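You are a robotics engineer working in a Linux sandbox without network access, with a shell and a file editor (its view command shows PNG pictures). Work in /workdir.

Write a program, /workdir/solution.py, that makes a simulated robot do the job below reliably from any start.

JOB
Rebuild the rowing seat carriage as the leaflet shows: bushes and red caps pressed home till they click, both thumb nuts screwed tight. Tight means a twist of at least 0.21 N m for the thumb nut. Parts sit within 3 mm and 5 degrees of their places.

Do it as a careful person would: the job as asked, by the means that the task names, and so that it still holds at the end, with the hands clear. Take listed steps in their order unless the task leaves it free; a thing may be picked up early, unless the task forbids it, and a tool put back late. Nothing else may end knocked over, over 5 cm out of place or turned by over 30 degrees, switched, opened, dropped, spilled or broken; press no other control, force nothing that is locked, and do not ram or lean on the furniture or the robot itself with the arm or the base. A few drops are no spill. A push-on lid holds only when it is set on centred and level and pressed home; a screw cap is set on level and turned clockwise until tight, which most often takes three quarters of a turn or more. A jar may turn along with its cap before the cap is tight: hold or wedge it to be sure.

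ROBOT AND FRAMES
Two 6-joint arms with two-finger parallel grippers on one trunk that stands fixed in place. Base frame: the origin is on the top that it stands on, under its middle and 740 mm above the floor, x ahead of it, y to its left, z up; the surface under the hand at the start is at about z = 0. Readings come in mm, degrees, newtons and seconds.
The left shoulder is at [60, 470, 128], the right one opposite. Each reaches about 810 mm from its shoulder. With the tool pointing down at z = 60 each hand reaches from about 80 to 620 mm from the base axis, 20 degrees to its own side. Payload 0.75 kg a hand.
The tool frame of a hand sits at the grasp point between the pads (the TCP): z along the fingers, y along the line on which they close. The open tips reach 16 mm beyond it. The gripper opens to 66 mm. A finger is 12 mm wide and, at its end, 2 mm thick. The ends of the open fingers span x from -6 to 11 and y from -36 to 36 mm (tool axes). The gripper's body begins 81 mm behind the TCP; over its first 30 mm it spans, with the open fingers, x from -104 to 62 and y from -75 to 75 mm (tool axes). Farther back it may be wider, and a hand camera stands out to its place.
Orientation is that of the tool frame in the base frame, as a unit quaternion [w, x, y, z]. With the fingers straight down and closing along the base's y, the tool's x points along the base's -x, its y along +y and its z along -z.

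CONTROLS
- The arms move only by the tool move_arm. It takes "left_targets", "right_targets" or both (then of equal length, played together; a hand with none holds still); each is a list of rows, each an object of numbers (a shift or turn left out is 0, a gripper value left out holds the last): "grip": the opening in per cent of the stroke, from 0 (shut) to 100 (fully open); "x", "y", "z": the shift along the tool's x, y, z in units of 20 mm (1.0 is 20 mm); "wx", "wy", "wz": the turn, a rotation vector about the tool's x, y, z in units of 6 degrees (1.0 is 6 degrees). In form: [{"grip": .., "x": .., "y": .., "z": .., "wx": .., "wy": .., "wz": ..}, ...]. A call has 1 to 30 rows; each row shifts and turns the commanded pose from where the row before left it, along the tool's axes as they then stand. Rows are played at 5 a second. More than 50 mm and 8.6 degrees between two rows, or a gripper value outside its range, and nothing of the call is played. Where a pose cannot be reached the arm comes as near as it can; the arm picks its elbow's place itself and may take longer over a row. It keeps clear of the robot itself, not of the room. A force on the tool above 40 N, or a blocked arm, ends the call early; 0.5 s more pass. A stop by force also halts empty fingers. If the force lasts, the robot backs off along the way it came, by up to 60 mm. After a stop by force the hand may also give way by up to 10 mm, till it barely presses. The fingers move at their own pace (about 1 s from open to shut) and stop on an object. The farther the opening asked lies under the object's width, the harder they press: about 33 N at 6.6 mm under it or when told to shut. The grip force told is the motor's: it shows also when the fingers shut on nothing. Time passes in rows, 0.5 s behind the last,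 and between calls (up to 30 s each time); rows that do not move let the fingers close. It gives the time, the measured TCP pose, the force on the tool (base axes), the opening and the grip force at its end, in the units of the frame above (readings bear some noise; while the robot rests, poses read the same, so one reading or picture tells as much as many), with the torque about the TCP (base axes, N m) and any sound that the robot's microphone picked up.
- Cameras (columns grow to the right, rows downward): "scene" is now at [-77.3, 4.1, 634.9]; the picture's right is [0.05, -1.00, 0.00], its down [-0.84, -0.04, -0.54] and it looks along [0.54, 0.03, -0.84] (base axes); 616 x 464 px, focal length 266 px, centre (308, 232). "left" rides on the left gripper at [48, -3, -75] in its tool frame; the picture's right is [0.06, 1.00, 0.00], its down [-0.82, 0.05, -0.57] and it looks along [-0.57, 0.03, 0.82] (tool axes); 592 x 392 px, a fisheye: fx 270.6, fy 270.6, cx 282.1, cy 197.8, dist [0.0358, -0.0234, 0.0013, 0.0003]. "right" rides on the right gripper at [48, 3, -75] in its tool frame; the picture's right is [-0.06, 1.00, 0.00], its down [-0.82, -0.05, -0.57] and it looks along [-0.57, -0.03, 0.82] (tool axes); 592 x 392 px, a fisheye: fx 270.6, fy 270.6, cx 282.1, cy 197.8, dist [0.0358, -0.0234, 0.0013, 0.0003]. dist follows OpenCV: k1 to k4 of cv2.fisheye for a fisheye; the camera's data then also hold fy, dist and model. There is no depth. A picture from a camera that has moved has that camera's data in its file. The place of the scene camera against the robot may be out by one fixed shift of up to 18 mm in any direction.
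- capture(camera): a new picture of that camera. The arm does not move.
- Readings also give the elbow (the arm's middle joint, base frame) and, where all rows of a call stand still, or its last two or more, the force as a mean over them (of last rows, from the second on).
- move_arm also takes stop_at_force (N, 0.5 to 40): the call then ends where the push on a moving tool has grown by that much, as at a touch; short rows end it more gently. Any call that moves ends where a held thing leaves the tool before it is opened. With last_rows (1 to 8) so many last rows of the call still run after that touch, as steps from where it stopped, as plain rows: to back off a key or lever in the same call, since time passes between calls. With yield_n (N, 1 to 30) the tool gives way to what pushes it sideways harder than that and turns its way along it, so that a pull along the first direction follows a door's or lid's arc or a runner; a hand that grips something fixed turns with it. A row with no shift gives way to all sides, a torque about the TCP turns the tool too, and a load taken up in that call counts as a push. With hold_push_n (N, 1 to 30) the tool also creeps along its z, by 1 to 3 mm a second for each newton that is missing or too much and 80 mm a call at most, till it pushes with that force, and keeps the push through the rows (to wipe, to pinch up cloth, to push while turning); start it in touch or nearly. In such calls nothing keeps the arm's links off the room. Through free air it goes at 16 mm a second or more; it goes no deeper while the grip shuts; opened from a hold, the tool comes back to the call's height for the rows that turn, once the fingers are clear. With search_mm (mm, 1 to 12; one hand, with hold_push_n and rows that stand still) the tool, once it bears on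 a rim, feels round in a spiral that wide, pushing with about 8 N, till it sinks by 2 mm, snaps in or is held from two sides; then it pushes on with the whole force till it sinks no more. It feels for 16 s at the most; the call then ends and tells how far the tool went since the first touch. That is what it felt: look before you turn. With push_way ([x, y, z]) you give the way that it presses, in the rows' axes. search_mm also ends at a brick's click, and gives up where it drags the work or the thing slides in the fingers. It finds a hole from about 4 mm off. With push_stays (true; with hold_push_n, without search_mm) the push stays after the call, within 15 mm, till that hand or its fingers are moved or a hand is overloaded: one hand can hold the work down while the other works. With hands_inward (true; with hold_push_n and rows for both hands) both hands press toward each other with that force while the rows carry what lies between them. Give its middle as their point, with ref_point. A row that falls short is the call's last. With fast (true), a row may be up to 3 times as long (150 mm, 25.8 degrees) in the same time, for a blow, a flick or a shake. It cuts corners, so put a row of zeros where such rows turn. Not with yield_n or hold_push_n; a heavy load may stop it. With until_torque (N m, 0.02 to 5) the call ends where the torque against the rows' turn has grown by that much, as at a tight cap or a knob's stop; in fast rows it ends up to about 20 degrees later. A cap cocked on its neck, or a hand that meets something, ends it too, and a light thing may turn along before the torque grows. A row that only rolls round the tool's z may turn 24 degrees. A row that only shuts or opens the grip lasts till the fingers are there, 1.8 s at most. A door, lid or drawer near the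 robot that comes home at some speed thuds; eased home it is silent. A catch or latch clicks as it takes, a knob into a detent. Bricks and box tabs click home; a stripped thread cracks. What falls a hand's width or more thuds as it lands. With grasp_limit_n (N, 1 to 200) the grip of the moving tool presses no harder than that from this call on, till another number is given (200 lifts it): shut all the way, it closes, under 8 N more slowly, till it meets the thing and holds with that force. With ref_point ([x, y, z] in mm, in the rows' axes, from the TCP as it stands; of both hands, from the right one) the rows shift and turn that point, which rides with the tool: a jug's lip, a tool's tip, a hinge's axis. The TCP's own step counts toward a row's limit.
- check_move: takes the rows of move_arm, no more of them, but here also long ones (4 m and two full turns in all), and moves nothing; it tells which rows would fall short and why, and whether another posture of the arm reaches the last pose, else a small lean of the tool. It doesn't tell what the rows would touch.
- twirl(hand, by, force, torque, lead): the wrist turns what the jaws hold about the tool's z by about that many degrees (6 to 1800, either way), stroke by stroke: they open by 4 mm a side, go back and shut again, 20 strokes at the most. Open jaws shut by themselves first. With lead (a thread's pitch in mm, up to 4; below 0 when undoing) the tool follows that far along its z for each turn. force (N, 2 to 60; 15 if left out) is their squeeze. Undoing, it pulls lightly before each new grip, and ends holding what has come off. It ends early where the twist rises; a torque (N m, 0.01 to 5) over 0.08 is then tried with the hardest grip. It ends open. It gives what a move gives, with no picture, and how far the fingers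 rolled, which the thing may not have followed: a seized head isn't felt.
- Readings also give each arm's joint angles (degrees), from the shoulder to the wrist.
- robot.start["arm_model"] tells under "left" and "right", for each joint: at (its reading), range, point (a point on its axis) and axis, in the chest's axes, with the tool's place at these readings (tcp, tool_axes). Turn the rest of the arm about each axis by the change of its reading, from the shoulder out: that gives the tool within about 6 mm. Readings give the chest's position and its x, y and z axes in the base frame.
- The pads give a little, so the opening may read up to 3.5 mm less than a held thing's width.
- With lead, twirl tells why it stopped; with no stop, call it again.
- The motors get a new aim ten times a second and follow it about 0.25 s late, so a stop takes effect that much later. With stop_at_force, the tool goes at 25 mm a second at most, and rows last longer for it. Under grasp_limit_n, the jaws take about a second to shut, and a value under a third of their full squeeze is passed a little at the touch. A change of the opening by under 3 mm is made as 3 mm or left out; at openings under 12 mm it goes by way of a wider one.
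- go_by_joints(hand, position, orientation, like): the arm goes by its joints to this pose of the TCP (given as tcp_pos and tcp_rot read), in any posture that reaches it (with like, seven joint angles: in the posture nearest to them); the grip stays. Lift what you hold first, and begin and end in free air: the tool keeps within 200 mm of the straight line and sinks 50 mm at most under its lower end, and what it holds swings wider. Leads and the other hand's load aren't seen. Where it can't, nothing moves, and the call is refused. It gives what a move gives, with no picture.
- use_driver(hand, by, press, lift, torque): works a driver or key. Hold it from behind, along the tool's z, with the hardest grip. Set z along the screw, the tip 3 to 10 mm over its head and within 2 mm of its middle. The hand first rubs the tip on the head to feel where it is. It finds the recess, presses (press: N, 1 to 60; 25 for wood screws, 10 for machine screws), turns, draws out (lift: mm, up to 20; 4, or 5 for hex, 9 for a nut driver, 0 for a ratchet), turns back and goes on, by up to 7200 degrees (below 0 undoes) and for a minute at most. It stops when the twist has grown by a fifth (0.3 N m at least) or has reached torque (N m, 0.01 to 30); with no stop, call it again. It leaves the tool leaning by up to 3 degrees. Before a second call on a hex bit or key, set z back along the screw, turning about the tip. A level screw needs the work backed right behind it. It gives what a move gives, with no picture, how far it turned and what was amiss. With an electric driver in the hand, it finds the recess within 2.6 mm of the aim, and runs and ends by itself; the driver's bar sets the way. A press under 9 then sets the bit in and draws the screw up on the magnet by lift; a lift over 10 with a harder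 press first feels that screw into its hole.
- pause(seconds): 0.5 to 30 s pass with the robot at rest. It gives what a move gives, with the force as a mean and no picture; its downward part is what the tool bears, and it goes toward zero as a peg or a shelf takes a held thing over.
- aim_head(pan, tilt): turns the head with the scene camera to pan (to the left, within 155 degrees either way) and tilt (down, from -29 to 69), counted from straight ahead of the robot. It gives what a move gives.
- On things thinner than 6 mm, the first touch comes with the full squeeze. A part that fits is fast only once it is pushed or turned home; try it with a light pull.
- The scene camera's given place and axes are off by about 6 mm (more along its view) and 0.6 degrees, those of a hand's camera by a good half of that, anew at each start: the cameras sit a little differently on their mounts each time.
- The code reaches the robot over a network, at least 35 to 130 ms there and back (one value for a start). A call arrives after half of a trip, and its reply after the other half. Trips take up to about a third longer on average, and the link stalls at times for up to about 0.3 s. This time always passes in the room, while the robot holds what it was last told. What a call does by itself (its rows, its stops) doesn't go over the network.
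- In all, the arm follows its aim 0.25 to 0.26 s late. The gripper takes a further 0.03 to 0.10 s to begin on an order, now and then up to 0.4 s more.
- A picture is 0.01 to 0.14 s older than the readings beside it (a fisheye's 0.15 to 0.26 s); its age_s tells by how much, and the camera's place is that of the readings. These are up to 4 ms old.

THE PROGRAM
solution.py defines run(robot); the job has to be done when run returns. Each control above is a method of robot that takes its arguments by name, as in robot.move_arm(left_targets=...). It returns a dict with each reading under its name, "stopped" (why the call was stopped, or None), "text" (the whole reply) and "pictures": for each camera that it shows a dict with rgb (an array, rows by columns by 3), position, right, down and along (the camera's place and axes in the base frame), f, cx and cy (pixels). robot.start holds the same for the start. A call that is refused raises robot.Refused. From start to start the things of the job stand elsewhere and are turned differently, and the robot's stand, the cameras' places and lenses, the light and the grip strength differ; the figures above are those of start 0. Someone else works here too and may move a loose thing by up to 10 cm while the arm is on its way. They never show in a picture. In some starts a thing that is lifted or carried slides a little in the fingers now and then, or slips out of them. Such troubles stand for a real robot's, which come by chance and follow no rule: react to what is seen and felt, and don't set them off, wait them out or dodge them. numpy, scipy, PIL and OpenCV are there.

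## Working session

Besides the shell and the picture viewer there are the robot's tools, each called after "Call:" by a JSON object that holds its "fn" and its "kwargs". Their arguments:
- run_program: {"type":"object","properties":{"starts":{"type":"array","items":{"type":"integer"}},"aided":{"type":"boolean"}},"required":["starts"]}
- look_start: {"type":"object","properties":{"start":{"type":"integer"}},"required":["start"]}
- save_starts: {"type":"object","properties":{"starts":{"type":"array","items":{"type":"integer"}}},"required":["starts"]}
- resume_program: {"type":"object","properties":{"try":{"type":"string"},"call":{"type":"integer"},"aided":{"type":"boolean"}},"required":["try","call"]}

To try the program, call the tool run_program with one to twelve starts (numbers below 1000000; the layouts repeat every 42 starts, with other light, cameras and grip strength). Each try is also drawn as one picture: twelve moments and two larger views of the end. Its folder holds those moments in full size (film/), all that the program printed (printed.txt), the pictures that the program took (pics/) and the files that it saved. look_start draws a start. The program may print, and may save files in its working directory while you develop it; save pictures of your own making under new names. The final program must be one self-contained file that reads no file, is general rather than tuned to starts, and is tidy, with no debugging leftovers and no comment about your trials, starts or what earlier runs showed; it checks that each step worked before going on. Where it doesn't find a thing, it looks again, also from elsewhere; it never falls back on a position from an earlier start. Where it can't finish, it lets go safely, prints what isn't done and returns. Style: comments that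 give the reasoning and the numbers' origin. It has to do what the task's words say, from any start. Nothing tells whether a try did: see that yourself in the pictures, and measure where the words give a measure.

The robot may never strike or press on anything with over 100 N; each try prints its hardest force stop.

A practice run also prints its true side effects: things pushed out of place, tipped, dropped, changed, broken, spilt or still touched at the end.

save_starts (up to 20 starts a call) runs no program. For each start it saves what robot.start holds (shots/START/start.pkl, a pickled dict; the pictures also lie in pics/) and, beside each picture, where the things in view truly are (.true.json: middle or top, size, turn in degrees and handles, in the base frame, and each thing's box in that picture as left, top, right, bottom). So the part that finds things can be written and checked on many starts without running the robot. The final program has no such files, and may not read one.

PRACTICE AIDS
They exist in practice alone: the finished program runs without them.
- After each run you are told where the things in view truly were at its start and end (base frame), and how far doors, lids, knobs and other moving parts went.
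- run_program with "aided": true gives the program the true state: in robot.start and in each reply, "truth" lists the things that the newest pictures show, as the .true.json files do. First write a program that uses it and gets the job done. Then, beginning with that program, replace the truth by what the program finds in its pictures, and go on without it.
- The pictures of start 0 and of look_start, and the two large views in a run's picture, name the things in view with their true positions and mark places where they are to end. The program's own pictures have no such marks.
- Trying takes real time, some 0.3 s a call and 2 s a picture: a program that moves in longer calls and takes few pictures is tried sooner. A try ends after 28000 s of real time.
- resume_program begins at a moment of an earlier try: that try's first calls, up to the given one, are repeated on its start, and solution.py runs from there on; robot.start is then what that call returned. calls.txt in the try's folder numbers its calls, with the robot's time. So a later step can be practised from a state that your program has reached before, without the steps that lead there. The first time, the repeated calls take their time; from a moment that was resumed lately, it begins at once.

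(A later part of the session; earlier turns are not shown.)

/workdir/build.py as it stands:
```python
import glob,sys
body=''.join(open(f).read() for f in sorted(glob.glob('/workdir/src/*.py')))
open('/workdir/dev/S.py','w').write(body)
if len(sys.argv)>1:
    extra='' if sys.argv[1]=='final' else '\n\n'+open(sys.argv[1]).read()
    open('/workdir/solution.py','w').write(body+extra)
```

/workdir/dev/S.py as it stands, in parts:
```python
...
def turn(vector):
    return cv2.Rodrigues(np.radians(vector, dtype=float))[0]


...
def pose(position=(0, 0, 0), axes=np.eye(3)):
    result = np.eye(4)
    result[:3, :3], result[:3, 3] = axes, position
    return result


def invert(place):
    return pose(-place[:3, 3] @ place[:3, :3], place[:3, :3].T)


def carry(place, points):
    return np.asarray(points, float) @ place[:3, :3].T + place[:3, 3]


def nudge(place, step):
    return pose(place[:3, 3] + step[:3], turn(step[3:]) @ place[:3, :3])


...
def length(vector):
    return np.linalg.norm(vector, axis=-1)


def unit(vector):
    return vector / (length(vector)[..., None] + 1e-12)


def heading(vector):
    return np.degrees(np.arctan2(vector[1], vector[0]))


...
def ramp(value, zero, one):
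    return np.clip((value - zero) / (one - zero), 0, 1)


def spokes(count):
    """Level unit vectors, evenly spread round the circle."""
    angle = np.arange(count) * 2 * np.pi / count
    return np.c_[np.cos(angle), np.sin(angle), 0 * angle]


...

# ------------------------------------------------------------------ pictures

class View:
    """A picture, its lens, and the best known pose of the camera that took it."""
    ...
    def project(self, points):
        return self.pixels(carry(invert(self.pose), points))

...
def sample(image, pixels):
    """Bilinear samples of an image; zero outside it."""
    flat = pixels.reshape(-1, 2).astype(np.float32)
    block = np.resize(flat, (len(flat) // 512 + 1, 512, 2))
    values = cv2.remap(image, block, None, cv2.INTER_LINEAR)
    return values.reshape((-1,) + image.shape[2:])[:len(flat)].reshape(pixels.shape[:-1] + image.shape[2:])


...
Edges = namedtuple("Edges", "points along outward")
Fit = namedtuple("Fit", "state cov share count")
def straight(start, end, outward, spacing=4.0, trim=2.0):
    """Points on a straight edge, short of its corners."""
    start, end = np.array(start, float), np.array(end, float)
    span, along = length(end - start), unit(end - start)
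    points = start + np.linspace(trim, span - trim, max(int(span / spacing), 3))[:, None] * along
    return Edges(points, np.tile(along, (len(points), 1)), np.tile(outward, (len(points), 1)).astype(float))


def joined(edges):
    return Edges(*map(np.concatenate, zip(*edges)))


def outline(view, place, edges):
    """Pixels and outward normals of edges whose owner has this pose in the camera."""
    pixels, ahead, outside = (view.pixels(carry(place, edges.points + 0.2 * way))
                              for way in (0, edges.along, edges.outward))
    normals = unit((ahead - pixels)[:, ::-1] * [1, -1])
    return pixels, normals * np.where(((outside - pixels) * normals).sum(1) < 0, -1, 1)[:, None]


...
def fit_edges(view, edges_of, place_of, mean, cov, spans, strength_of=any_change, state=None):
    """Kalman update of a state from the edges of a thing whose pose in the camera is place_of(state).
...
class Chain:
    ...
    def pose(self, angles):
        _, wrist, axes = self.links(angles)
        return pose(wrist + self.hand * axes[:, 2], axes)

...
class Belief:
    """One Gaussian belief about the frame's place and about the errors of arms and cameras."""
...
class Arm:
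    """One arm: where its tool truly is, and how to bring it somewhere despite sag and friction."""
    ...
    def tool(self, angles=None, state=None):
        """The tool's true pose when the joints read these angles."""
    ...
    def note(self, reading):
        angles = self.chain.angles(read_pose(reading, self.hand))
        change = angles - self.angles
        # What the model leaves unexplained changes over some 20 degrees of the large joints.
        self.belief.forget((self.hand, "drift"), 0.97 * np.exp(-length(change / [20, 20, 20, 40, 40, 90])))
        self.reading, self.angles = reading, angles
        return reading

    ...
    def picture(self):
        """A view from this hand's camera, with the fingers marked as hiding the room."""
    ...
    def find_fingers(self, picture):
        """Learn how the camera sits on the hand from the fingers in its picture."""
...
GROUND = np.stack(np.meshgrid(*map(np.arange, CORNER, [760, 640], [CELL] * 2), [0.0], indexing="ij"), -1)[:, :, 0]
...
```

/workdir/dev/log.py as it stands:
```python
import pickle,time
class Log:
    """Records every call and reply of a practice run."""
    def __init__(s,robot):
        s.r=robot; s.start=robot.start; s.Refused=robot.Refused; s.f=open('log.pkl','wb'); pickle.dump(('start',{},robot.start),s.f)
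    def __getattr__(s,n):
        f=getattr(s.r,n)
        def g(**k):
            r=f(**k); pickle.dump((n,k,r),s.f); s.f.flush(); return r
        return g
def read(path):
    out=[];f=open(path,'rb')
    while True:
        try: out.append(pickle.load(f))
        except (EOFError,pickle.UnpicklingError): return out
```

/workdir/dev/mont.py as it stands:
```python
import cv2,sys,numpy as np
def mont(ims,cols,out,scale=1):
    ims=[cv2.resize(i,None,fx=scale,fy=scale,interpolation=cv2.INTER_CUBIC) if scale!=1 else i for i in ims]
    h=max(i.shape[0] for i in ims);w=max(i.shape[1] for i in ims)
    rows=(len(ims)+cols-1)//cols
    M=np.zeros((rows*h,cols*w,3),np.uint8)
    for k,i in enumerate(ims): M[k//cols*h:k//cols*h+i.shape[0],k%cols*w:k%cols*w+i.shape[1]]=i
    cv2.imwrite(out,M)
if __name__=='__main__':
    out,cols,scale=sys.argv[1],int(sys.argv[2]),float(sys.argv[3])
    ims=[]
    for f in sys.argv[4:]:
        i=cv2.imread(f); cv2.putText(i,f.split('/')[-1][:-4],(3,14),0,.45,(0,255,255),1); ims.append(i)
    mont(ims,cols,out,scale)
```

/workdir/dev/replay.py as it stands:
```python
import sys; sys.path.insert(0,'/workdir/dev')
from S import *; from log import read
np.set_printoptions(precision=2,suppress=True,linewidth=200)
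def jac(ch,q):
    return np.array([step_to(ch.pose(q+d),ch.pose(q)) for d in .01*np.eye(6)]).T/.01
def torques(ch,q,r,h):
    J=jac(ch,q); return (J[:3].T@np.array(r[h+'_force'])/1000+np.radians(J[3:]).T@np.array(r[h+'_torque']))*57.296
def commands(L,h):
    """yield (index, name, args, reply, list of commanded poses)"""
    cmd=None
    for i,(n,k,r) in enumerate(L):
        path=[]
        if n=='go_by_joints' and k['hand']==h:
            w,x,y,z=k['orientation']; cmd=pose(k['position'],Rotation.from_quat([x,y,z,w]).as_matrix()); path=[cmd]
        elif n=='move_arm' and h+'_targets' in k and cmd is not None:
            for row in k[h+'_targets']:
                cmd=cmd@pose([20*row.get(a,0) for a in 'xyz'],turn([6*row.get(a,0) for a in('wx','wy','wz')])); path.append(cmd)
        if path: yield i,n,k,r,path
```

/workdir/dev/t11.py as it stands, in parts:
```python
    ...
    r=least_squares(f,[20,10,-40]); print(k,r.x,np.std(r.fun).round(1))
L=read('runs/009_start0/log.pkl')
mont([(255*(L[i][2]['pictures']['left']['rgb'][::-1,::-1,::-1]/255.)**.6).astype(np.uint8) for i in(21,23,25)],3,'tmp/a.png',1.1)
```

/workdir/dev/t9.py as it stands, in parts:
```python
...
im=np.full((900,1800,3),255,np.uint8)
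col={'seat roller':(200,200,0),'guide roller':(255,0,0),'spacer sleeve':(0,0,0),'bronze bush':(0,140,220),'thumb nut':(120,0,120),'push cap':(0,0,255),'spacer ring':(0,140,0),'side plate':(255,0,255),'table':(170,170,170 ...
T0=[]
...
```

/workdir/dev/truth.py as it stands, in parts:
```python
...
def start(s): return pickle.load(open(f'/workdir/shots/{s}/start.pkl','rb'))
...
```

```bash
cd /workdir; head -46 runs/012_start0/printed.txt | sed 's/  */ /g'
```

```text
0.2 c [ 0.2 -0.2 -0.2 0.2 0.2 0.2] q [-0.15 1.05 0.09 0.18 0.1 -0.04] c [ 0.2 -0.2 -0.2 0.2 0.2 0.2] q [-0.17 1.36 0.13 0.05 0.11 0.35]
0.2 c [ 0.4 -0.4 -0.4 0.4 0.4 0.4] q [0.14 0.85 0.01 0.24 0.53 0.13] c [ 0.4 -0.4 -0.4 0.4 0.4 0.4] q [0.17 1.24 0.14 0.11 0.58 0.17]
0.2 c [ 0.6 -0.6 -0.6 0.6 0.6 0.6] q [0.32 0.66 0.06 0.39 0.6 0.28] c [ 0.6 -0.6 -0.6 0.6 0.6 0.6] q [0.43 1.02 0.11 0.21 0.78 0.57]
0.2 c [ 0.8 -0.8 -0.8 0.8 0.8 0.8] q [0.66 0.57 0.05 0.39 0.7 0.62] c [ 0.8 -0.8 -0.8 0.8 0.8 0.8] q [0.57 0.8 0.09 0.52 0.85 0.76]
0.2 c [ 1. -1. -1. 1. 1. 1.] q [0.75 0.19 0.01 0.89 0.82 0.74] c [ 1. -1. -1. 1. 1. 1.] q [0.71 0.23 0.15 0.75 0.84 0.88]
0.2 c [ 1.2 -1.2 -1.2 1.2 1.2 1.2] q [ 1.11 0.02 -0.21 0.84 1.32 1.01] c [ 1.2 -1.2 -1.2 1.2 1.2 1.2] q [ 0.98 0.22 -0.09 0.81 1.19 1.15]
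0.2 c [ 1.4 -1.4 -1.4 1.4 1.4 1.4] q [ 1.1 0.04 -0.69 1.36 1.74 1.08] c [ 1.4 -1.4 -1.4 1.4 1.4 1.4] q [ 1.05 0.12 -0.18 1.37 1.2 1.14]
0.2 c [ 1.6 -1.6 -1.6 1.6 1.6 1.6] q [ 1.41 -0.28 -0.9 1.42 1.79 1.34] c [ 1.6 -1.6 -1.6 1.6 1.6 1.6] q [ 1.18 0.01 -0.66 1.47 1.74 1.27]
0.2 c [ 1.8 -1.8 -1.8 1.8 1.8 1.8] q [ 1.69 -0.43 -0.95 1.5 1.77 1.75] c [ 1.8 -1.8 -1.8 1.8 1.8 1.8] q [ 1.41 -0.34 -0.73 1.65 1.78 1.39]
0.2 c [ 2. -2. -2. 2. 2. 2.] q [ 1.7 -0.79 -0.92 1.95 1.9 1.7 ] c [ 2. -2. -2. 2. 2. 2.] q [ 1.79 -0.54 -1.08 1.78 2.1 1.87]
0.2 c [ 2.2 -2.2 -2.2 2.2 2.2 2.2] q [ 2.04 -0.75 -1.54 1.87 2.32 2.07] c [ 2.2 -2.2 -2.2 2.2 2.2 2.2] q [ 2.07 -0.72 -1.26 1.82 2.3 2.15]
0.2 c [ 2.4 -2.4 -2.4 2.4 2.4 2.4] q [ 2.12 -1.02 -1.53 2.31 2.39 2.1 ] c [ 2.4 -2.4 -2.4 2.4 2.4 2.4] q [ 2.08 -0.81 -1.57 2.43 2.6 2.22]
-0.2 c [ 2.2 -2.2 -2.2 2.2 2.2 2.2] q [ 2.16 -1.02 -1.59 2.18 2.14 2.15] c [ 2.2 -2.2 -2.2 2.2 2.2 2.2] q [ 2.11 -0.85 -1.62 2.31 2.49 2.26]
-0.2 c [ 2. -2. -2. 2. 2. 2.] q [ 2.17 -1. -1.56 2.15 1.85 2.16] c [ 2. -2. -2. 2. 2. 2.] q [ 2.05 -0.9 -1.53 2.38 1.89 2.18]
-0.2 c [ 1.8 -1.8 -1.8 1.8 1.8 1.8] q [ 2.19 -1.03 -1.49 1.89 1.83 2.22] c [ 1.8 -1.8 -1.8 1.8 1.8 1.8] q [ 1.98 -0.91 -1.52 2.23 1.85 2.12]
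-0.2 c [ 1.6 -1.6 -1.6 1.6 1.6 1.6] q [ 2.14 -1.08 -1.36 1.72 1.56 2.08] c [ 1.6 -1.6 -1.6 1.6 1.6 1.6] q [ 1.9 -0.86 -1.3 1.68 1.77 2. ]
-0.2 c [ 1.4 -1.4 -1.4 1.4 1.4 1.4] q [ 1.7 -1.06 -1.1 1.62 1.62 1.65] c [ 1.4 -1.4 -1.4 1.4 1.4 1.4] q [ 1.66 -0.88 -1.27 1.57 1.57 1.76]
-0.2 c [ 1.2 -1.2 -1.2 1.2 1.2 1.2] q [ 1.31 -0.99 -1.14 1.48 1.65 1.29] c [ 1.2 -1.2 -1.2 1.2 1.2 1.2] q [ 1.32 -0.72 -0.94 1.34 1.35 1.33]
-0.2 c [ 1. -1. -1. 1. 1. 1.] q [ 1.21 -0.81 -0.98 1.34 1.39 1.05] c [ 1. -1. -1. 1. 1. 1.] q [ 1.17 -0.62 -0.88 1.24 0.99 1.14]
-0.2 c [ 0.8 -0.8 -0.8 0.8 0.8 0.8] q [ 0.98 -0.5 -0.8 1.26 1.11 0.82] c [ 0.8 -0.8 -0.8 0.8 0.8 0.8] q [ 0.92 -0.47 -0.57 0.94 0.72 0.97]
-0.2 c [ 0.6 -0.6 -0.6 0.6 0.6 0.6] q [ 0.86 -0.21 -0.78 1.01 0.83 0.73] c [ 0.6 -0.6 -0.6 0.6 0.6 0.6] q [ 0.87 -0.13 -0.48 0.76 0.65 0.79]
-0.2 c [ 0.4 -0.4 -0.4 0.4 0.4 0.4] q [ 0.63 0.08 -0.73 0.67 0.72 0.55] c [ 0.4 -0.4 -0.4 0.4 0.4 0.4] q [ 0.69 0.1 -0.27 0.46 0.38 0.79]
-0.2 c [ 0.2 -0.2 -0.2 0.2 0.2 0.2] q [ 0.51 0.16 -0.2 0.47 0.27 0.46] c [ 0.2 -0.2 -0.2 0.2 0.2 0.2] q [ 0.51 0.06 -0.02 0.46 0.17 0.61]
-0.2 c [0. 0. 0. 0. 0. 0.] q [ 0.26 0.25 0.3 0.13 -0.07 0.27] c [0. 0. 0. 0. 0. 0.] q [0.29 0.4 0.15 0.27 0.02 0.42]
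-0.2 c [-0.2 0.2 0.2 -0.2 -0.2 -0.2] q [ 0.17 0.29 0.51 -0.07 -0.17 0.22] c [-0.2 0.2 0.2 -0.2 -0.2 -0.2] q [-0.1 0.63 0.22 0.13 -0.07 -0.1 ]
-0.2 c [-0.4 0.4 0.4 -0.4 -0.4 -0.4] q [-0.1 0.56 0.55 -0.26 -0.31 -0.02] c [-0.4 0.4 0.4 -0.4 -0.4 -0.4] q [-0.17 0.89 0.46 -0.28 -0.35 -0.11]
0.6 c [ 0.2 -0.2 -0.2 0.2 0.2 0.2] q [-0.12 0.56 0.54 0.03 0.21 -0.09] c [ 0.2 -0.2 -0.2 0.2 0.2 0.2] q [ 0.13 0.92 0.44 -0.16 0.36 0.32]
0.6 c [ 0.8 -0.8 -0.8 0.8 0.8 0.8] q [0.48 0.36 0.29 0.7 0.55 0.4 ] c [ 0.8 -0.8 -0.8 0.8 0.8 0.8] q [0.52 0.7 0.35 0.56 0.54 0.45]
0.6 c [ 1.4 -1.4 -1.4 1.4 1.4 1.4] q [ 1.23 -0. -0.5 1.14 1.51 1.19] c [ 1.4 -1.4 -1.4 1.4 1.4 1.4] q [ 1.22 0.28 -0.59 1.11 1.46 1.25]
0.6 c [ 2. -2. -2. 2. 2. 2.] q [ 1.56 -0.44 -1.11 1.97 2.02 1.46] c [ 2. -2. -2. 2. 2. 2.] q [ 1.8 -0.35 -0.94 1.64 1.98 1.78]
-0.6 c [ 1.4 -1.4 -1.4 1.4 1.4 1.4] q [ 1.6 -0.46 -1.16 1.63 1.69 1.39] c [ 1.4 -1.4 -1.4 1.4 1.4 1.4] q [ 1.63 -0.33 -1.06 1.52 1.63 1.47]
-0.6 c [ 0.8 -0.8 -0.8 0.8 0.8 0.8] q [ 1.08 -0.48 -0.82 1. 1.14 0.96] c [ 0.8 -0.8 -0.8 0.8 0.8 0.8] q [ 0.89 -0.31 -0.84 1.16 0.97 0.91]
-0.6 c [ 0.2 -0.2 -0.2 0.2 0.2 0.2] q [ 0.49 -0.11 0.19 0.36 0.12 0.56] c [ 0.2 -0.2 -0.2 0.2 0.2 0.2] q [ 0.22 0.24 -0.21 0.52 0.28 0.31]
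-0.6 c [-0.4 0.4 0.4 -0.4 -0.4 -0.4] q [-0.08 0.64 0.55 -0.22 -0.5 -0. ] c [-0.4 0.4 0.4 -0.4 -0.4 -0.4] q [-0.14 0.81 0.34 -0.34 -0.51 -0.07]
big2 c [ 5.6 -5.6 -5.6 5.6 5.6 5.6] q [ 5.07 -4.42 -4.3 5.38 5.38 4.81] c [ 5.6 -5.6 -5.6 5.6 5.6 5.6] q [ 5.71 -4.75 -3.95 5.24 5.31 5.53]
 wait c [ 5.6 -5.6 -5.6 5.6 5.6 5.6] q [ 5.16 -4.49 -4.38 5.37 5.52 4.91] c [ 5.6 -5.6 -5.6 5.6 5.6 5.6] q [ 5.73 -4.78 -4.26 5.4 5.66 5.68]
 wait c [ 5.6 -5.6 -5.6 5.6 5.6 5.6] q [ 5.17 -4.47 -4.46 5.37 5.57 4.93] c [ 5.6 -5.6 -5.6 5.6 5.6 5.6] q [ 5.74 -4.76 -4.34 5.4 5.73 5.7 ]
big2 c [-0.4 0.4 0.4 -0.4 -0.4 -0.4] q [-0.22 0.12 0.73 -0.06 -0.22 -0.32] c [-0.4 0.4 0.4 -0.4 -0.4 -0.4] q [-0.29 0.17 1.52 -0.02 -0.95 -0.28]
 wait c [-0.4 0.4 0.4 -0.4 -0.4 -0.4] q [-0.18 0.2 0.85 -0.21 -0.36 -0.36] c [-0.4 0.4 0.4 -0.4 -0.4 -0.4] q [-0.26 0.3 1.62 -0.07 -1.02 -0.34]
 wait c [-0.4 0.4 0.4 -0.4 -0.4 -0.4] q [-0.16 0.26 0.82 -0.26 -0.28 -0.34] c [-0.4 0.4 0.4 -0.4 -0.4 -0.4] q [-0.29 0.35 1.58 -0.02 -0.94 -0.38]
big6 c [ 5.6 -5.6 -5.6 5.6 5.6 5.6] q [ 5.46 -4.54 -4.35 5.34 5.49 5.47] c [ 5.6 -5.6 -5.6 5.6 5.6 5.6] q [ 5.4 -4.11 -4.61 5.46 5.64 5.23]
 wait c [ 5.6 -5.6 -5.6 5.6 5.6 5.6] q [ 5.48 -4.53 -4.43 5.33 5.56 5.5 ] c [ 5.6 -5.6 -5.6 5.6 5.6 5.6] q [ 5.46 -4.17 -4.72 5.39 5.71 5.31]
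 wait c [ 5.6 -5.6 -5.6 5.6 5.6 5.6] q [ 5.46 -4.51 -4.47 5.34 5.59 5.47] c [ 5.6 -5.6 -5.6 5.6 5.6 5.6] q [ 5.47 -4.15 -4.8 5.39 5.77 5.32]
big6 c [-0.4 0.4 0.4 -0.4 -0.4 -0.4] q [-0.16 0.46 0.56 -0.48 -0.31 -0.03] c [-0.4 0.4 0.4 -0.4 -0.4 -0.4] q [-0.03 0.89 -0. -0.18 0.06 -0.1 ]
 wait c [-0.4 0.4 0.4 -0.4 -0.4 -0.4] q [-0.17 0.46 0.62 -0.48 -0.37 -0.04] c [-0.4 0.4 0.4 -0.4 -0.4 -0.4] q [ 0. 0.9 0.2 -0.28 -0.09 -0.04]
 wait c [-0.4 0.4 0.4 -0.4 -0.4 -0.4] q [-0.18 0.45 0.67 -0.48 -0.41 -0.06] c [-0.4 0.4 0.4 -0.4 -0.4 -0.4] q [-0. 0.89 0.25 -0.28 -0.14 -0.05]
```

```bash
cd /workdir
cat > dev/t15.py <<'E'
from replay import *
from mont import mont
L=read('runs/009_start0/log.pkl'); ims=[]
names=['spacer ring','guide roller','spacer sleeve','bronze bush','seat roller','thumb nut','push cap']
P=[(i,k['camera'],r) for i,(n,k,r) in enumerate(L) if i>28 and n=='capture' and k['camera']!='scene']
for i,h,r in P[:14]:
    v=View(r['pictures'][h]); nm=names[P.index((i,h,r))//2] if 0 else None
    T=[t for t in r['truth'] if 'box' in t and t['name'] in names]
    t=min(T,key=lambda t:length(np.array(t['centre'])-v.pose[:3,3])+abs((t['box'][0]+t['box'][2])/2-290))
    b=t['box']; c=np.array([b[0]+b[2],b[1]+b[3]])//2; s=max(b[2]-b[0],b[3]-b[1])//2+8
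    im=cv2.getRectSubPix(r['pictures'][h]['rgb'],(int(2*s),int(2*s)),tuple(map(float,c)))
    im=(255*(im[::-1,::-1,::-1]/255.)**(.6 if t['name'] in(names[0],names[2],names[5]) else 1.3 if t['name']==names[4] else 1)).astype(np.uint8)
    ims.append(cv2.resize(im,(360,360),interpolation=cv2.INTER_CUBIC)); print(i,h,t['name'],t['centre'],t['yaw'],2*s)
mont(ims,5,'tmp/a.png')
E
python3 dev/t15.py
```

```text
Traceback (most recent call last):
  File "/workdir/dev/t15.py", line 9, in <module>
    t=min(T,key=lambda t:length(np.array(t['centre'])-v.pose[:3,3])+abs((t['box'][0]+t['box'][2])/2-290))
ValueError: min() iterable argument is empty
```

View /workdir/tmp/a.png

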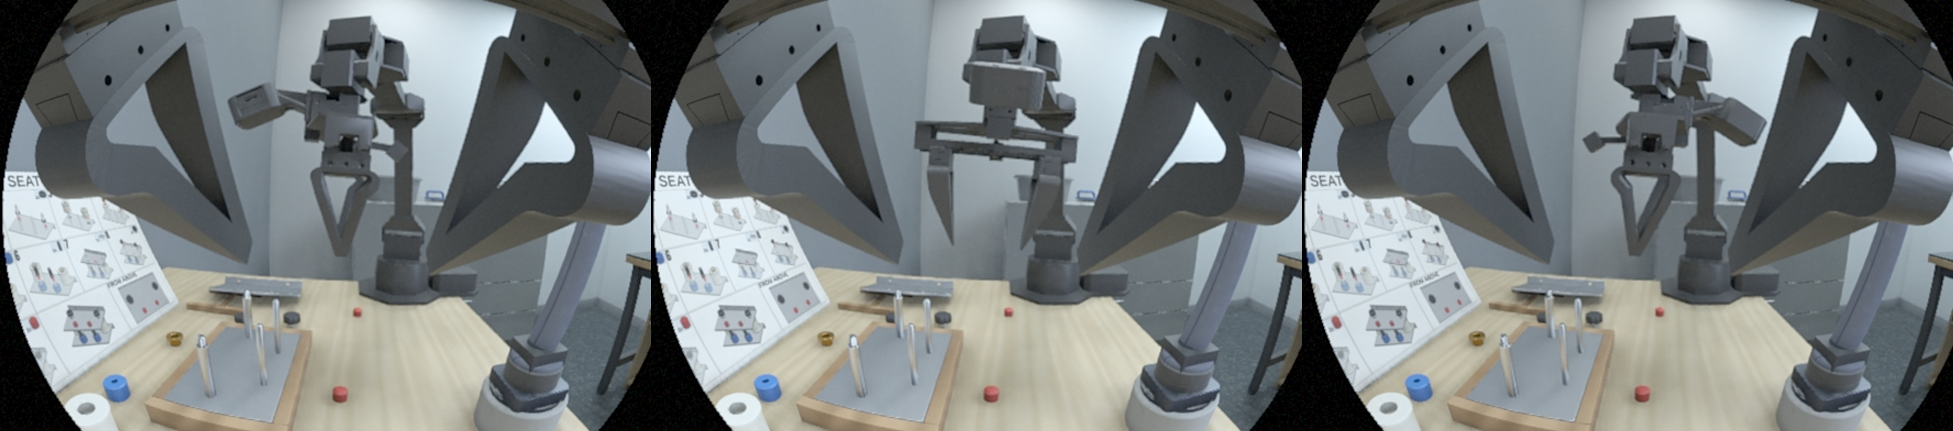

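```bash
cd /workdir; cat > src/45_parts.py <<'E'


# ------------------------------------------------------------------ the round parts

class Kind:
    """A kind of round part. Its axes: origin in the middle of its underside, z up its bore.

    profile lists (radius, height) from the underside, up the outside and in over the top.
    """

    def __init__(self, name, tint, profile):
        self.name, self.tint, self.profile = name, tint, np.array(profile, float)
        self.radius, self.height = self.profile.max(0)

    def contains(self, points):
        """Whether points lie in the part, its bore counted as solid."""
        outer = self.profile[:self.profile[:, 1].argmax() + 1]
        radius = np.interp(points[..., 2], outer[:, 1], outer[:, 0], 0, 0)
        return (length(points[..., :2]) < radius - 0.1) & (points[..., 2] < self.height - 0.1)

    def edges(self, place):
        """The outline and the rim of the bore, seen by a camera in which the part has this pose."""
        eye = invert(place)[:3, 3]
        radial = spokes(40)
        round_way = np.cross(Z, radial)
        faces = unit(np.diff(self.profile, axis=0))
        normals = faces[:, None, 1:] * radial - faces[:, None, :1] * Z
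        circles = self.profile[:, None, :1] * radial + self.profile[:, None, 1:] * Z
        facing = ((eye - circles[:-1]) * normals).sum(-1) > 0
        found = []
        for i in range(1, len(faces)):
            keep = facing[i - 1] != facing[i]
            if faces[i, 1] < 0 == faces[i - 1, 1]:
                keep = facing[i - 1]
            found.append(Edges(circles[i, keep], round_way[keep], (normals[i - 1] + normals[i])[keep]))
        for (r0, z0), (r1, z1) in zip(self.profile, self.profile[1:]):
            if z1 - z0 > 3:
                slant = (r0 + (eye[2] - z0) * (r1 - r0) / (z1 - z0)) / (length(eye[:2]) + 1e-9)
                for side in (-1, 1) if abs(slant) < 1 else ():
                    out = turn(Z * (heading(eye) + side * np.degrees(np.arccos(slant)))) @ X
                    found.append(straight(r0 * out + z0 * Z, r1 * out + z1 * Z, out, 3, 1))
        edges = joined(found)
        toward = edges.points[:, None] + np.geomspace(1, 70, 14)[:, None] * unit(eye - edges.points)[:, None]
        return Edges(*(part[~self.contains(toward).any(1)] for part in edges))


def tube(outer, bore, height, chamfer=0.6):
    return [(bore, 0), (outer - chamfer, 0), (outer, chamfer), (outer, height - chamfer),
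            (outer - chamfer, height), (bore, height), (bore, height - 2)]


RING = Kind("spacer ring", "black", tube(11, 6.5, 8))
SEAT_ROLLER = Kind("seat roller", "white", [(6.5, 0), (22, 0), (23, 1), (23, 5), (21.5, 14), (21.5, 36), (23, 45),
                                            (23, 49), (22, 50), (9, 50), (9, 48)])
BUSH = Kind("bronze bush", "bronze", [(6.5, 0), (8.4, 0), (9, 0.6), (9, 12), (13.5, 12.01), (14, 12.5), (14, 15.5),
                                      (13.5, 16), (6.5, 16), (6.5, 14)])
GUIDE_ROLLER = Kind("guide roller", "blue", tube(15.5, 4.5, 22, 1))
SLEEVE = Kind("spacer sleeve", "black", tube(8, 4.5, 40))
NUT = Kind("thumb nut", "black", [(4, 0), (7, 0), (7, 10), (13.5, 10.01), (14.4, 11), (14.4, 24), (13.5, 25), (0, 25)])
CAP = Kind("push cap", "red", [(4, 0), (9, 0), (9, 14.5), (7.5, 16), (0, 16)])
KINDS = [RING, SEAT_ROLLER, BUSH, GUIDE_ROLLER, SLEEVE, NUT, CAP]


def likeness(view, tint):
    """From 0 to 1, how much each pixel has a part's colour."""
    red, yellow, light = cv2.split(view.tones)
    warm = red + yellow
    if tint == "blue":
        return ramp(-warm, 0.55, 0.95)
    if tint == "red":
        return ramp(red, 0.2, 0.45) * ramp(red - yellow, 0.2, 0.45)
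    if tint == "bronze":
        return ramp(yellow + 0.3 * np.clip(-light, 0, 1), 0.2, 0.45) * ramp(yellow - red, -0.15, 0)
    if tint == "white":
        return ramp(-warm, 0.08, 0.22) * ramp(light, -0.6, -0.3)
    return ramp(-light - 0.6 * np.clip(warm, -0.5, 0.5), 0.35, 0.75) * ramp(abs(warm + 0.15), 0.75, 0.55)


def match(view, like, kind, middles, axis=Z):
    """How well a part would fit the picture at each of these places: its colour within, and not without."""
    sight = middles - view.pose[:3, 3]
    margin = np.maximum(1.3, 1.1 * length(sight) / view.focal[0])[:, None, None]
    across = unit(np.cross(sight, axis + 1e-3 * X))
    ways = (spokes(14)[:, :1] * across[:, None] + spokes(14)[:, 1:2] * np.cross(across, unit(sight))[:, None])
    along = ways @ axis
    radial = ways - along[..., None] * axis
    profile = kind.profile - [0, kind.height / 2]
    extreme = profile[(length(radial)[..., None] * profile[:, 0] + along[..., None] * profile[:, 1]).argmax(-1)]
    rim = extreme[..., :1] * unit(radial) + extreme[..., 1:] * axis
    rim, ways = (np.hstack([a, (a + np.roll(a, 1, 1)) / 2]) for a in (rim, ways))
    inner, outer, around = (view.project(middles[:, None] + rim + k * margin * ways) for k in (-1, 1, 3))
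    seen = sample(view.usable, inner) * sample(view.usable, outer)
    contrast = ((sample(like, inner) - sample(like, outer)) * seen).sum(1) / np.maximum(seen.sum(1), 20)
    # Parts stand on wood; their drawings in the leaflet do not.
    wood = ramp(sample(view.tones, around)[..., :2].sum(-1), -0.25, -0.12) * sample(view.usable, around)
    return contrast * ramp(wood.mean(1), 0, 0.3)


def spot(view, kind, ground, least=0.35):
    """Places of standing parts of this kind among the ground points, as (score, place), best first."""
    like = likeness(view, kind.tint)
    top = Z * kind.height / 2
    rough = cv2.dilate(like * view.usable, np.ones((3, 3)))
    probes = view.project(ground[:, None] + 1.6 * top + 0.7 * kind.radius * spokes(4))
    ground = ground[sample(rough, probes).mean(1) > 0.5]
    if not len(ground):
        return []
    scores = np.concatenate([match(view, like, kind, chunk + top)
                             for chunk in np.array_split(ground, len(ground) // 2000 + 1)])
    fine = np.stack(np.meshgrid(*[np.arange(-3, 3.1, 0.75)] * 2, [0]), -1).reshape(-1, 3)
    found = []
    while scores.max() > 0.5 * least and len(found) < 8:
        near = ground[scores.argmax()] + fine
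        refined = match(view, like, kind, near + top)
        found.append((refined.max(), near[refined.argmax()]))
        scores[length(ground - found[-1][1]) < 1.2 * kind.radius + 8] = -1
    return sorted((item for item in found if item[0] > least), key=lambda item: -item[0])


def fit_part(view, kind, place, spread, spans=(3, 2, 1.5)):
    """Refine a part's pose, uncertain by this step spread, from its outline. Gives the pose and the Fit."""
    eye = invert(view.pose)
    fit = fit_edges(view, kind.edges, lambda step: eye @ nudge(place, step),
                    np.zeros(6), np.diag(np.square(spread, dtype=float)), spans)
    return nudge(place, fit.state), fit
E
python3 build.py; cat >> dev/replay.py <<'E'
def crop(v,pix,size=360,gam=1,pts=(),pad=8):
    lo,hi=pix.min(0),pix.max(0); c=np.round((lo+hi)/2); s=int((hi-lo).max()/2+pad)
    im=cv2.getRectSubPix(v.rgb,(2*s+1,2*s+1),tuple(map(float,c)))
    im=cv2.resize((255*(im[:,:,::-1]/255.)**gam).astype(np.uint8),(size,size),interpolation=cv2.INTER_CUBIC); k=size/(2*s+1)
    for u in pts: cv2.circle(im,tuple((((u-c+s+.5)*k-.5)*16).astype(int)),14,(0,255,0),-1,cv2.LINE_AA,4)
    return im[::-1,::-1].copy() if v.dist is not None else im
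def hand_view(L,i,arms):
    """view of capture i with the given arms' beliefs"""
    h=L[i][1]['camera']; a=arms[h]; r=[x[2] for x in L[:i] if h+'_tcp_pos' in x[2]][-1]; a.note(r)
    class R:
        def capture(s,camera): return L[i][2]
    a.robot=R(); return a.picture()
def new_arms(L):
    class R: start=L[0][2]
    b=Belief(); arms={h:Arm(R,h,b) for h in('left','right')}
    for h,a in arms.items(): a.find_fingers(R.start['pictures'][h])
    return arms
E
cat > dev/t15.py <<'E'
from replay import *
from mont import mont
import time
L=read('runs/009_start0/log.pkl'); ims=[]; arms=new_arms(L)
P=[i for i,(n,k,r) in enumerate(L) if i>28 and n=='capture' and k['camera']!='scene']
for j,i in enumerate(P[:14]):
    kind=[RING,GUIDE_ROLLER,SLEEVE,BUSH,SEAT_ROLLER,NUT,CAP][j//2]
    v=hand_view(L,i,arms); t=time.time(); tool=arms[L[i][1]['camera']].tool()
    G=GROUND[length(GROUND[...,:2]-tool[:2,3])<90]
    f=spot(v,kind,G,.1); others={k.name[-4:]:[round(x[0],2) for x in spot(v,k,G,.2)] for k in KINDS}
    if not f: print(kind.name,'none'); continue
    sc,p=min(f,key=lambda f:length(f[1][:2]-tool[:2,3])-50*f[0])
    pl,fit=fit_part(v,kind,pose(p),[5,5,8,3,3,0],(5,3,2,1.5,1.5))
    print(i,kind.name,round(sc,2),p,fit.state,round(fit.share,2),fit.count,np.sqrt(np.diag(fit.cov)),{k:list(map(float,x)) for k,x in others.items() if x})
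    pix=v.project(carry(pl,kind.edges(invert(v.pose)@pl).points))
    ims.append(crop(v,pix,360,{'black':.6,'white':1.5}.get(kind.tint,1),pix))
mont(ims,5,'tmp/a.png')
E
python3 dev/t15.py
```

```text
29 spacer ring 0.98 [251.25  78.5    0.  ] [ 0.03 -0.64 -4.93 -0.69  0.55  0.  ] 0.93 86 [0.15 0.18 0.68 1.22 1.18 0.  ] {'ring': [0.9800000190734863, 0.8500000238418579], 'eeve': [0.5799999833106995, 0.36000001430511475]}
31 spacer ring 1.0 [252.   81.5   0. ] [ 1.99 -3.6  -3.26  0.37 -0.11  0.  ] 0.66 86 [0.46 0.75 0.71 0.88 0.83 0.  ] {'ring': [1.0, 0.8299999833106995], 'eeve': [0.38999998569488525]}
35 guide roller 0.92 [205.5 166.5   0. ] [-0.78  0.15  0.85 -0.12 -0.73  0.  ] 0.99 92 [0.14 0.15 0.49 0.47 0.44 0.  ] {'ring': [0.9800000190734863], 'ller': [0.9200000166893005], 'eeve': [0.46000000834465027, 0.46000000834465027]}
37 guide roller 0.95 [205.75 168.75   0.  ] [ 1.15 -0.92 -1.48  0.59  0.03  0.  ] 0.73 92 [0.41 0.62 0.5  0.51 0.48 0.  ] {'ller': [0.949999988079071]}
41 spacer sleeve 0.81 [ 90.5  183.25   0.  ] [ 0.01 -0.05 -3.21  0.81  0.01  0.  ] 0.96 104 [0.13 0.26 1.21 0.35 0.23 0.  ] {'ring': [0.5099999904632568], 'eeve': [0.8100000023841858]}
43 spacer sleeve 1.0 [ 91.25 184.     0.  ] [ 0.22 -1.76 -1.72  0.73  0.31  0.  ] 0.84 104 [0.11 0.59 0.53 0.49 0.21 0.  ] {'ring': [0.7300000190734863, 0.4000000059604645, 0.36000001430511475], 'eeve': [1.0, 0.20999999344348907], ' nut': [0.36000001430511475, 0.25]}
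47 bronze bush 0.99 [441.5 278.5   0. ] [ 0.4  -0.25 -1.13 -0.55 -4.32  0.  ] 0.81 80 [0.55 0.51 0.62 1.96 1.75 0.  ] {'bush': [0.9900000095367432]}
49 bronze bush 0.98 [441.5 280.    0. ] [ 2.16 -1.15 -2.26 -0.58 -0.39  0.  ] 0.81 101 [0.71 0.33 0.54 0.46 0.46 0.  ] {'bush': [0.9800000190734863], 'eeve': [0.28999999165534973, 0.20999999344348907], ' nut': [0.3400000035762787]}
53 seat roller 0.45 [414.5   88.75   0.  ] [1.37 1.77 6.09 0.18 0.42 0.  ] 0.86 107 [0.16 0.17 0.33 0.21 0.21 0.  ] {'ller': [0.9100000262260437]}
55 seat roller 0.58 [416.75  91.25   0.  ] [-1.29  1.59  1.2  -0.72 -0.13  0.  ] 0.65 124 [0.34 0.37 0.28 0.27 0.24 0.  ] {'ring': [0.9900000095367432], 'eeve': [0.6000000238418579]}
60 thumb nut 0.88 [ 281.75 -245.75    0.  ] [ 0.08  0.21  0.81  0.91 -1.24  0.  ] 0.35 48 [0.42 0.47 1.11 1.3  1.47 0.  ] {'ring': [0.3700000047683716, 0.3100000023841858], 'bush': [0.25], 'eeve': [0.5199999809265137, 0.4099999964237213], ' nut': [0.8899999856948853, 0.8799999952316284]}
62 thumb nut 0.54 [ 272.75 -256.      0.  ] [ 0.85  0.41 -0.21  0.53 -3.51  0.  ] 0.54 67 [0.74 0.21 0.49 0.69 0.75 0.  ] {'ring': [0.4099999964237213, 0.3700000047683716], 'bush': [0.25], 'eeve': [0.4699999988079071, 0.46000000834465027, 0.23999999463558197], ' nut': [0.5400000214576721, 0.49000000953674316]}
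66 push cap 0.99 [ 162.5 -309.5    0. ] [-0.39  0.86 -3.02  2.95  0.72  0.  ] 1.0 48 [0.15 0.42 1.86 0.85 0.56 0.  ] {'eeve': [0.4000000059604645], ' cap': [0.9900000095367432]}
push cap none
```

View /workdir/tmp/a.png

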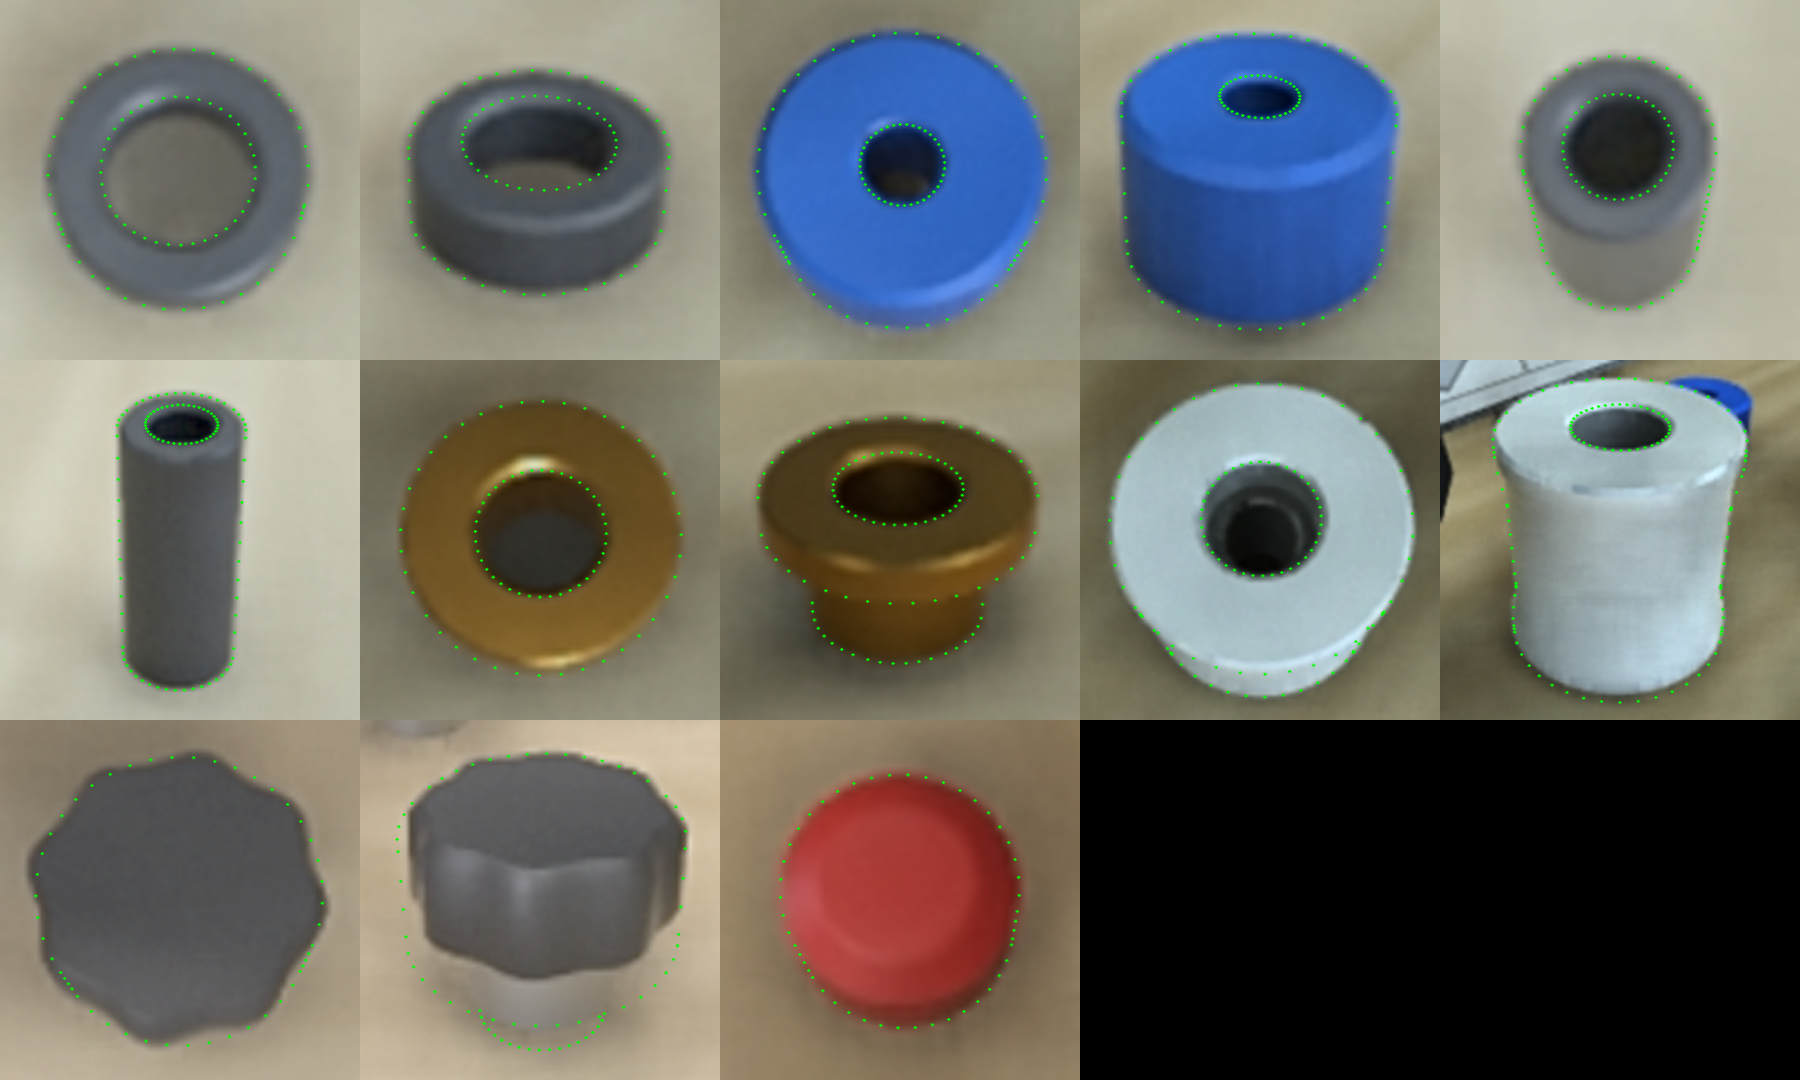

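```bash
cd /workdir; python3 - <<'E'
s=open('src/45_parts.py').read()
old=s[s.index("class Kind:"):s.index("KINDS = [")]
new='''class Kind:
    """A kind of round part. Its axes: origin in the middle of its underside, z up its bore.

    profile lists (radius, height) from the underside, up the outside and in over the top.
    flutes is the depth of the eight hollows round a knob.
    """

    def __init__(self, name, tint, profile, flutes=0.0):
        self.name, self.tint, self.profile, self.flutes = name, tint, np.array(profile, float), flutes
        self.radius, self.height = self.profile.max(0)
        hollow = flutes * abs(np.sin(np.arange(48) * np.pi / 6)) ** 1.5 * (self.profile[:, :1] > 10)
        self.mesh = (self.profile[:, :1] - hollow)[..., None] * spokes(48) + self.profile[:, None, 1:] * Z
        self.round_way = np.roll(self.mesh, -1, 1) - self.mesh
        self.rims = self.mesh + self.round_way / 2
        self.normals = unit(np.cross(self.round_way[1:] + self.round_way[:-1], np.diff(self.rims, axis=0)))

    def contains(self, points):
        """Whether points lie in the part, its bore counted as solid."""
        outer = self.profile[:self.profile[:, 1].argmax() + 1]
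        radius = np.interp(points[..., 2], outer[:, 1], outer[:, 0] - self.flutes, 0, 0)
        return (length(points[..., :2]) < radius - 0.2) & (points[..., 2] < self.height - 1.2)

    def edges(self, place):
        """The outline and the dark mouth of the bore, for a camera in which the part has this pose."""
        eye = invert(place)[:3, 3]
        facing = ((eye - self.rims[:-1]) * self.normals).sum(-1) > 0
        folds = facing[:-1] != facing[1:]
        if self.profile[-1, 0] > 0:
            folds[-1] = facing[-2]
        found = [Edges(self.rims[1:-1][folds], unit(self.round_way[1:-1][folds]),
                       (self.normals[:-1] + self.normals[1:])[folds])]
        for i, j in np.argwhere((facing != np.roll(facing, 1, 1)) & (np.diff(self.profile[:, 1]) > 3)[:, None]):
            found.append(straight(self.mesh[i, j], self.mesh[i + 1, j],
                                  self.normals[i, j] + self.normals[i, j - 1], 2.5, 1))
        edges = joined(found)
        toward = edges.points[:, None] + np.geomspace(1, 70, 14)[:, None] * unit(eye - edges.points)[:, None]
        return Edges(*(part[~self.contains(toward).any(1)] for part in edges))


def mouth(bore, height):
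    return [(bore + 0.8, height), (bore, height - 0.8), (bore, height - 2)]


def tube(outer, bore, height, chamfer=0.8):
    return [(bore, 0), (outer - chamfer, 0), (outer, chamfer), (outer, height - chamfer),
            (outer - chamfer, height), *mouth(bore, height)]


RING = Kind("spacer ring", "black", tube(11, 6.5, 8))
SEAT_ROLLER = Kind("seat roller", "white", [(6.5, 0), (22, 0), (23, 1), (23, 5), (21.5, 14), (21.2, 25), (21.5, 36),
                                            (23, 45), (23, 49), (22, 50), *mouth(9, 50)])
BUSH = Kind("bronze bush", "bronze", [(6.5, 0), (8.2, 0), (9, 0.8), (9, 12), (13.3, 12.01), (14, 12.7), (14, 15.3),
                                      (13.3, 16), *mouth(6.5, 16)])
GUIDE_ROLLER = Kind("guide roller", "blue", tube(15.5, 4.5, 22, 1))
SLEEVE = Kind("spacer sleeve", "black", tube(8, 4.5, 40))
NUT = Kind("thumb nut", "black", [(4, 0), (7, 0), (7, 13), (15, 13.01), (15, 25), (0, 25)], flutes=1.4)
CAP = Kind("push cap", "red", [(4, 0), (9, 0), (9, 13.5), (6.5, 16), (0, 16)])
'''
open('src/45_parts.py','w').write(s.replace(old,new))
s=open('dev/t15.py').read()
s=s.replace("pl,fit=fit_part(v,kind,pose(p),[5,5,8,3,3,0],(5,3,2,1.5,1.5))","pl,fit=max((fit_part(v,kind,pose(p,turn(Z*y)),[5,5,8,3,3,10*(kind is NUT)],(5,3,2,1.5,1.5)) for y in((0,15,30) if kind is NUT else(0,))),key=lambda f:f[1].share)")
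s=s.replace(",{k:list(map(float,x)) for k,x in others.items() if x}","")
s+='''
ims=[]
for i in(53,55,62):
    v=hand_view(L,i,arms); ims+=[v.rgb[::-1,::-1,::-1].astype(np.uint8),(255*np.dstack([likeness(v,'white'),likeness(v,'black'),likeness(v,'bronze')])*(.4+.6*v.usable[...,None]))[::-1,::-1].astype(np.uint8),np.clip(128+v.tones*[400,400,100],0,255)[::-1,::-1,::-1].astype(np.uint8)]
mont(ims,3,'tmp/b.png')
'''
open('dev/t15.py','w').write(s)
E
python3 build.py; python3 dev/t15.py
```

```text
29 spacer ring 0.98 [251.25  78.5    0.  ] [-0.05 -0.48 -4.23  0.37  1.08  0.  ] 0.9 102 [0.17 0.19 0.69 1.39 1.39 0.  ]
31 spacer ring 1.0 [252.   81.5   0. ] [ 2.38 -4.29 -3.86 -0.23 -0.13  0.  ] 0.83 102 [0.37 0.58 0.52 0.96 0.93 0.  ]
35 guide roller 0.92 [205.5 166.5   0. ] [-0.81  0.27  1.27  0.27 -0.47  0.  ] 0.97 112 [0.14 0.15 0.47 0.48 0.43 0.  ]
37 guide roller 0.95 [205.75 168.75   0.  ] [ 1.86 -2.04 -2.39  1.7   0.73  0.  ] 0.99 112 [0.26 0.38 0.27 0.51 0.5  0.  ]
41 spacer sleeve 0.81 [ 90.5  183.25   0.  ] [ 0.01 -0.08 -3.67  1.01  0.04  0.  ] 0.91 126 [0.12 0.25 1.19 0.35 0.23 0.  ]
43 spacer sleeve 1.0 [ 91.25 184.75   0.  ] [ 0.31 -3.45 -2.96  2.55  0.27  0.  ] 0.98 126 [0.13 0.4  0.37 0.49 0.23 0.  ]
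47 bronze bush 1.0 [441.5 278.5   0. ] [-0.11 -0.24 -0.27 -0.73 -2.7   0.  ] 0.82 98 [0.56 0.5  0.63 2.   1.83 0.  ]
49 bronze bush 1.0 [441.5 280.    0. ] [ 1.59 -0.94 -1.84 -0.    0.95  0.  ] 0.93 123 [0.51 0.25 0.35 0.51 0.51 0.  ]
53 seat roller 0.45 [414.5   88.75   0.  ] [1.24 1.84 6.72 0.22 0.51 0.  ] 0.86 126 [0.16 0.17 0.32 0.22 0.21 0.  ]
55 seat roller 0.58 [416.75  91.25   0.  ] [-1.76  2.29  1.41 -0.03  0.48  0.  ] 0.83 144 [0.22 0.22 0.13 0.22 0.21 0.  ]
60 thumb nut 0.83 [ 282.25 -246.25    0.  ] [ -0.37   1.01   2.82   1.65  -2.83 -13.43] 0.98 64 [0.35 0.23 0.94 0.61 0.82 0.57]
62 thumb nut 0.46 [ 270.5  -255.25    0.  ] [ 3.97 -0.45 -1.14 -0.1  -1.87  4.91] 0.42 83 [0.72 0.2  0.49 0.63 1.13 1.51]
66 push cap 0.99 [ 162.5 -309.5    0. ] [-0.45  0.65 -1.8   2.43  1.09  0.  ] 1.0 58 [0.14 0.42 1.84 0.87 0.6  0.  ]
push cap none
```

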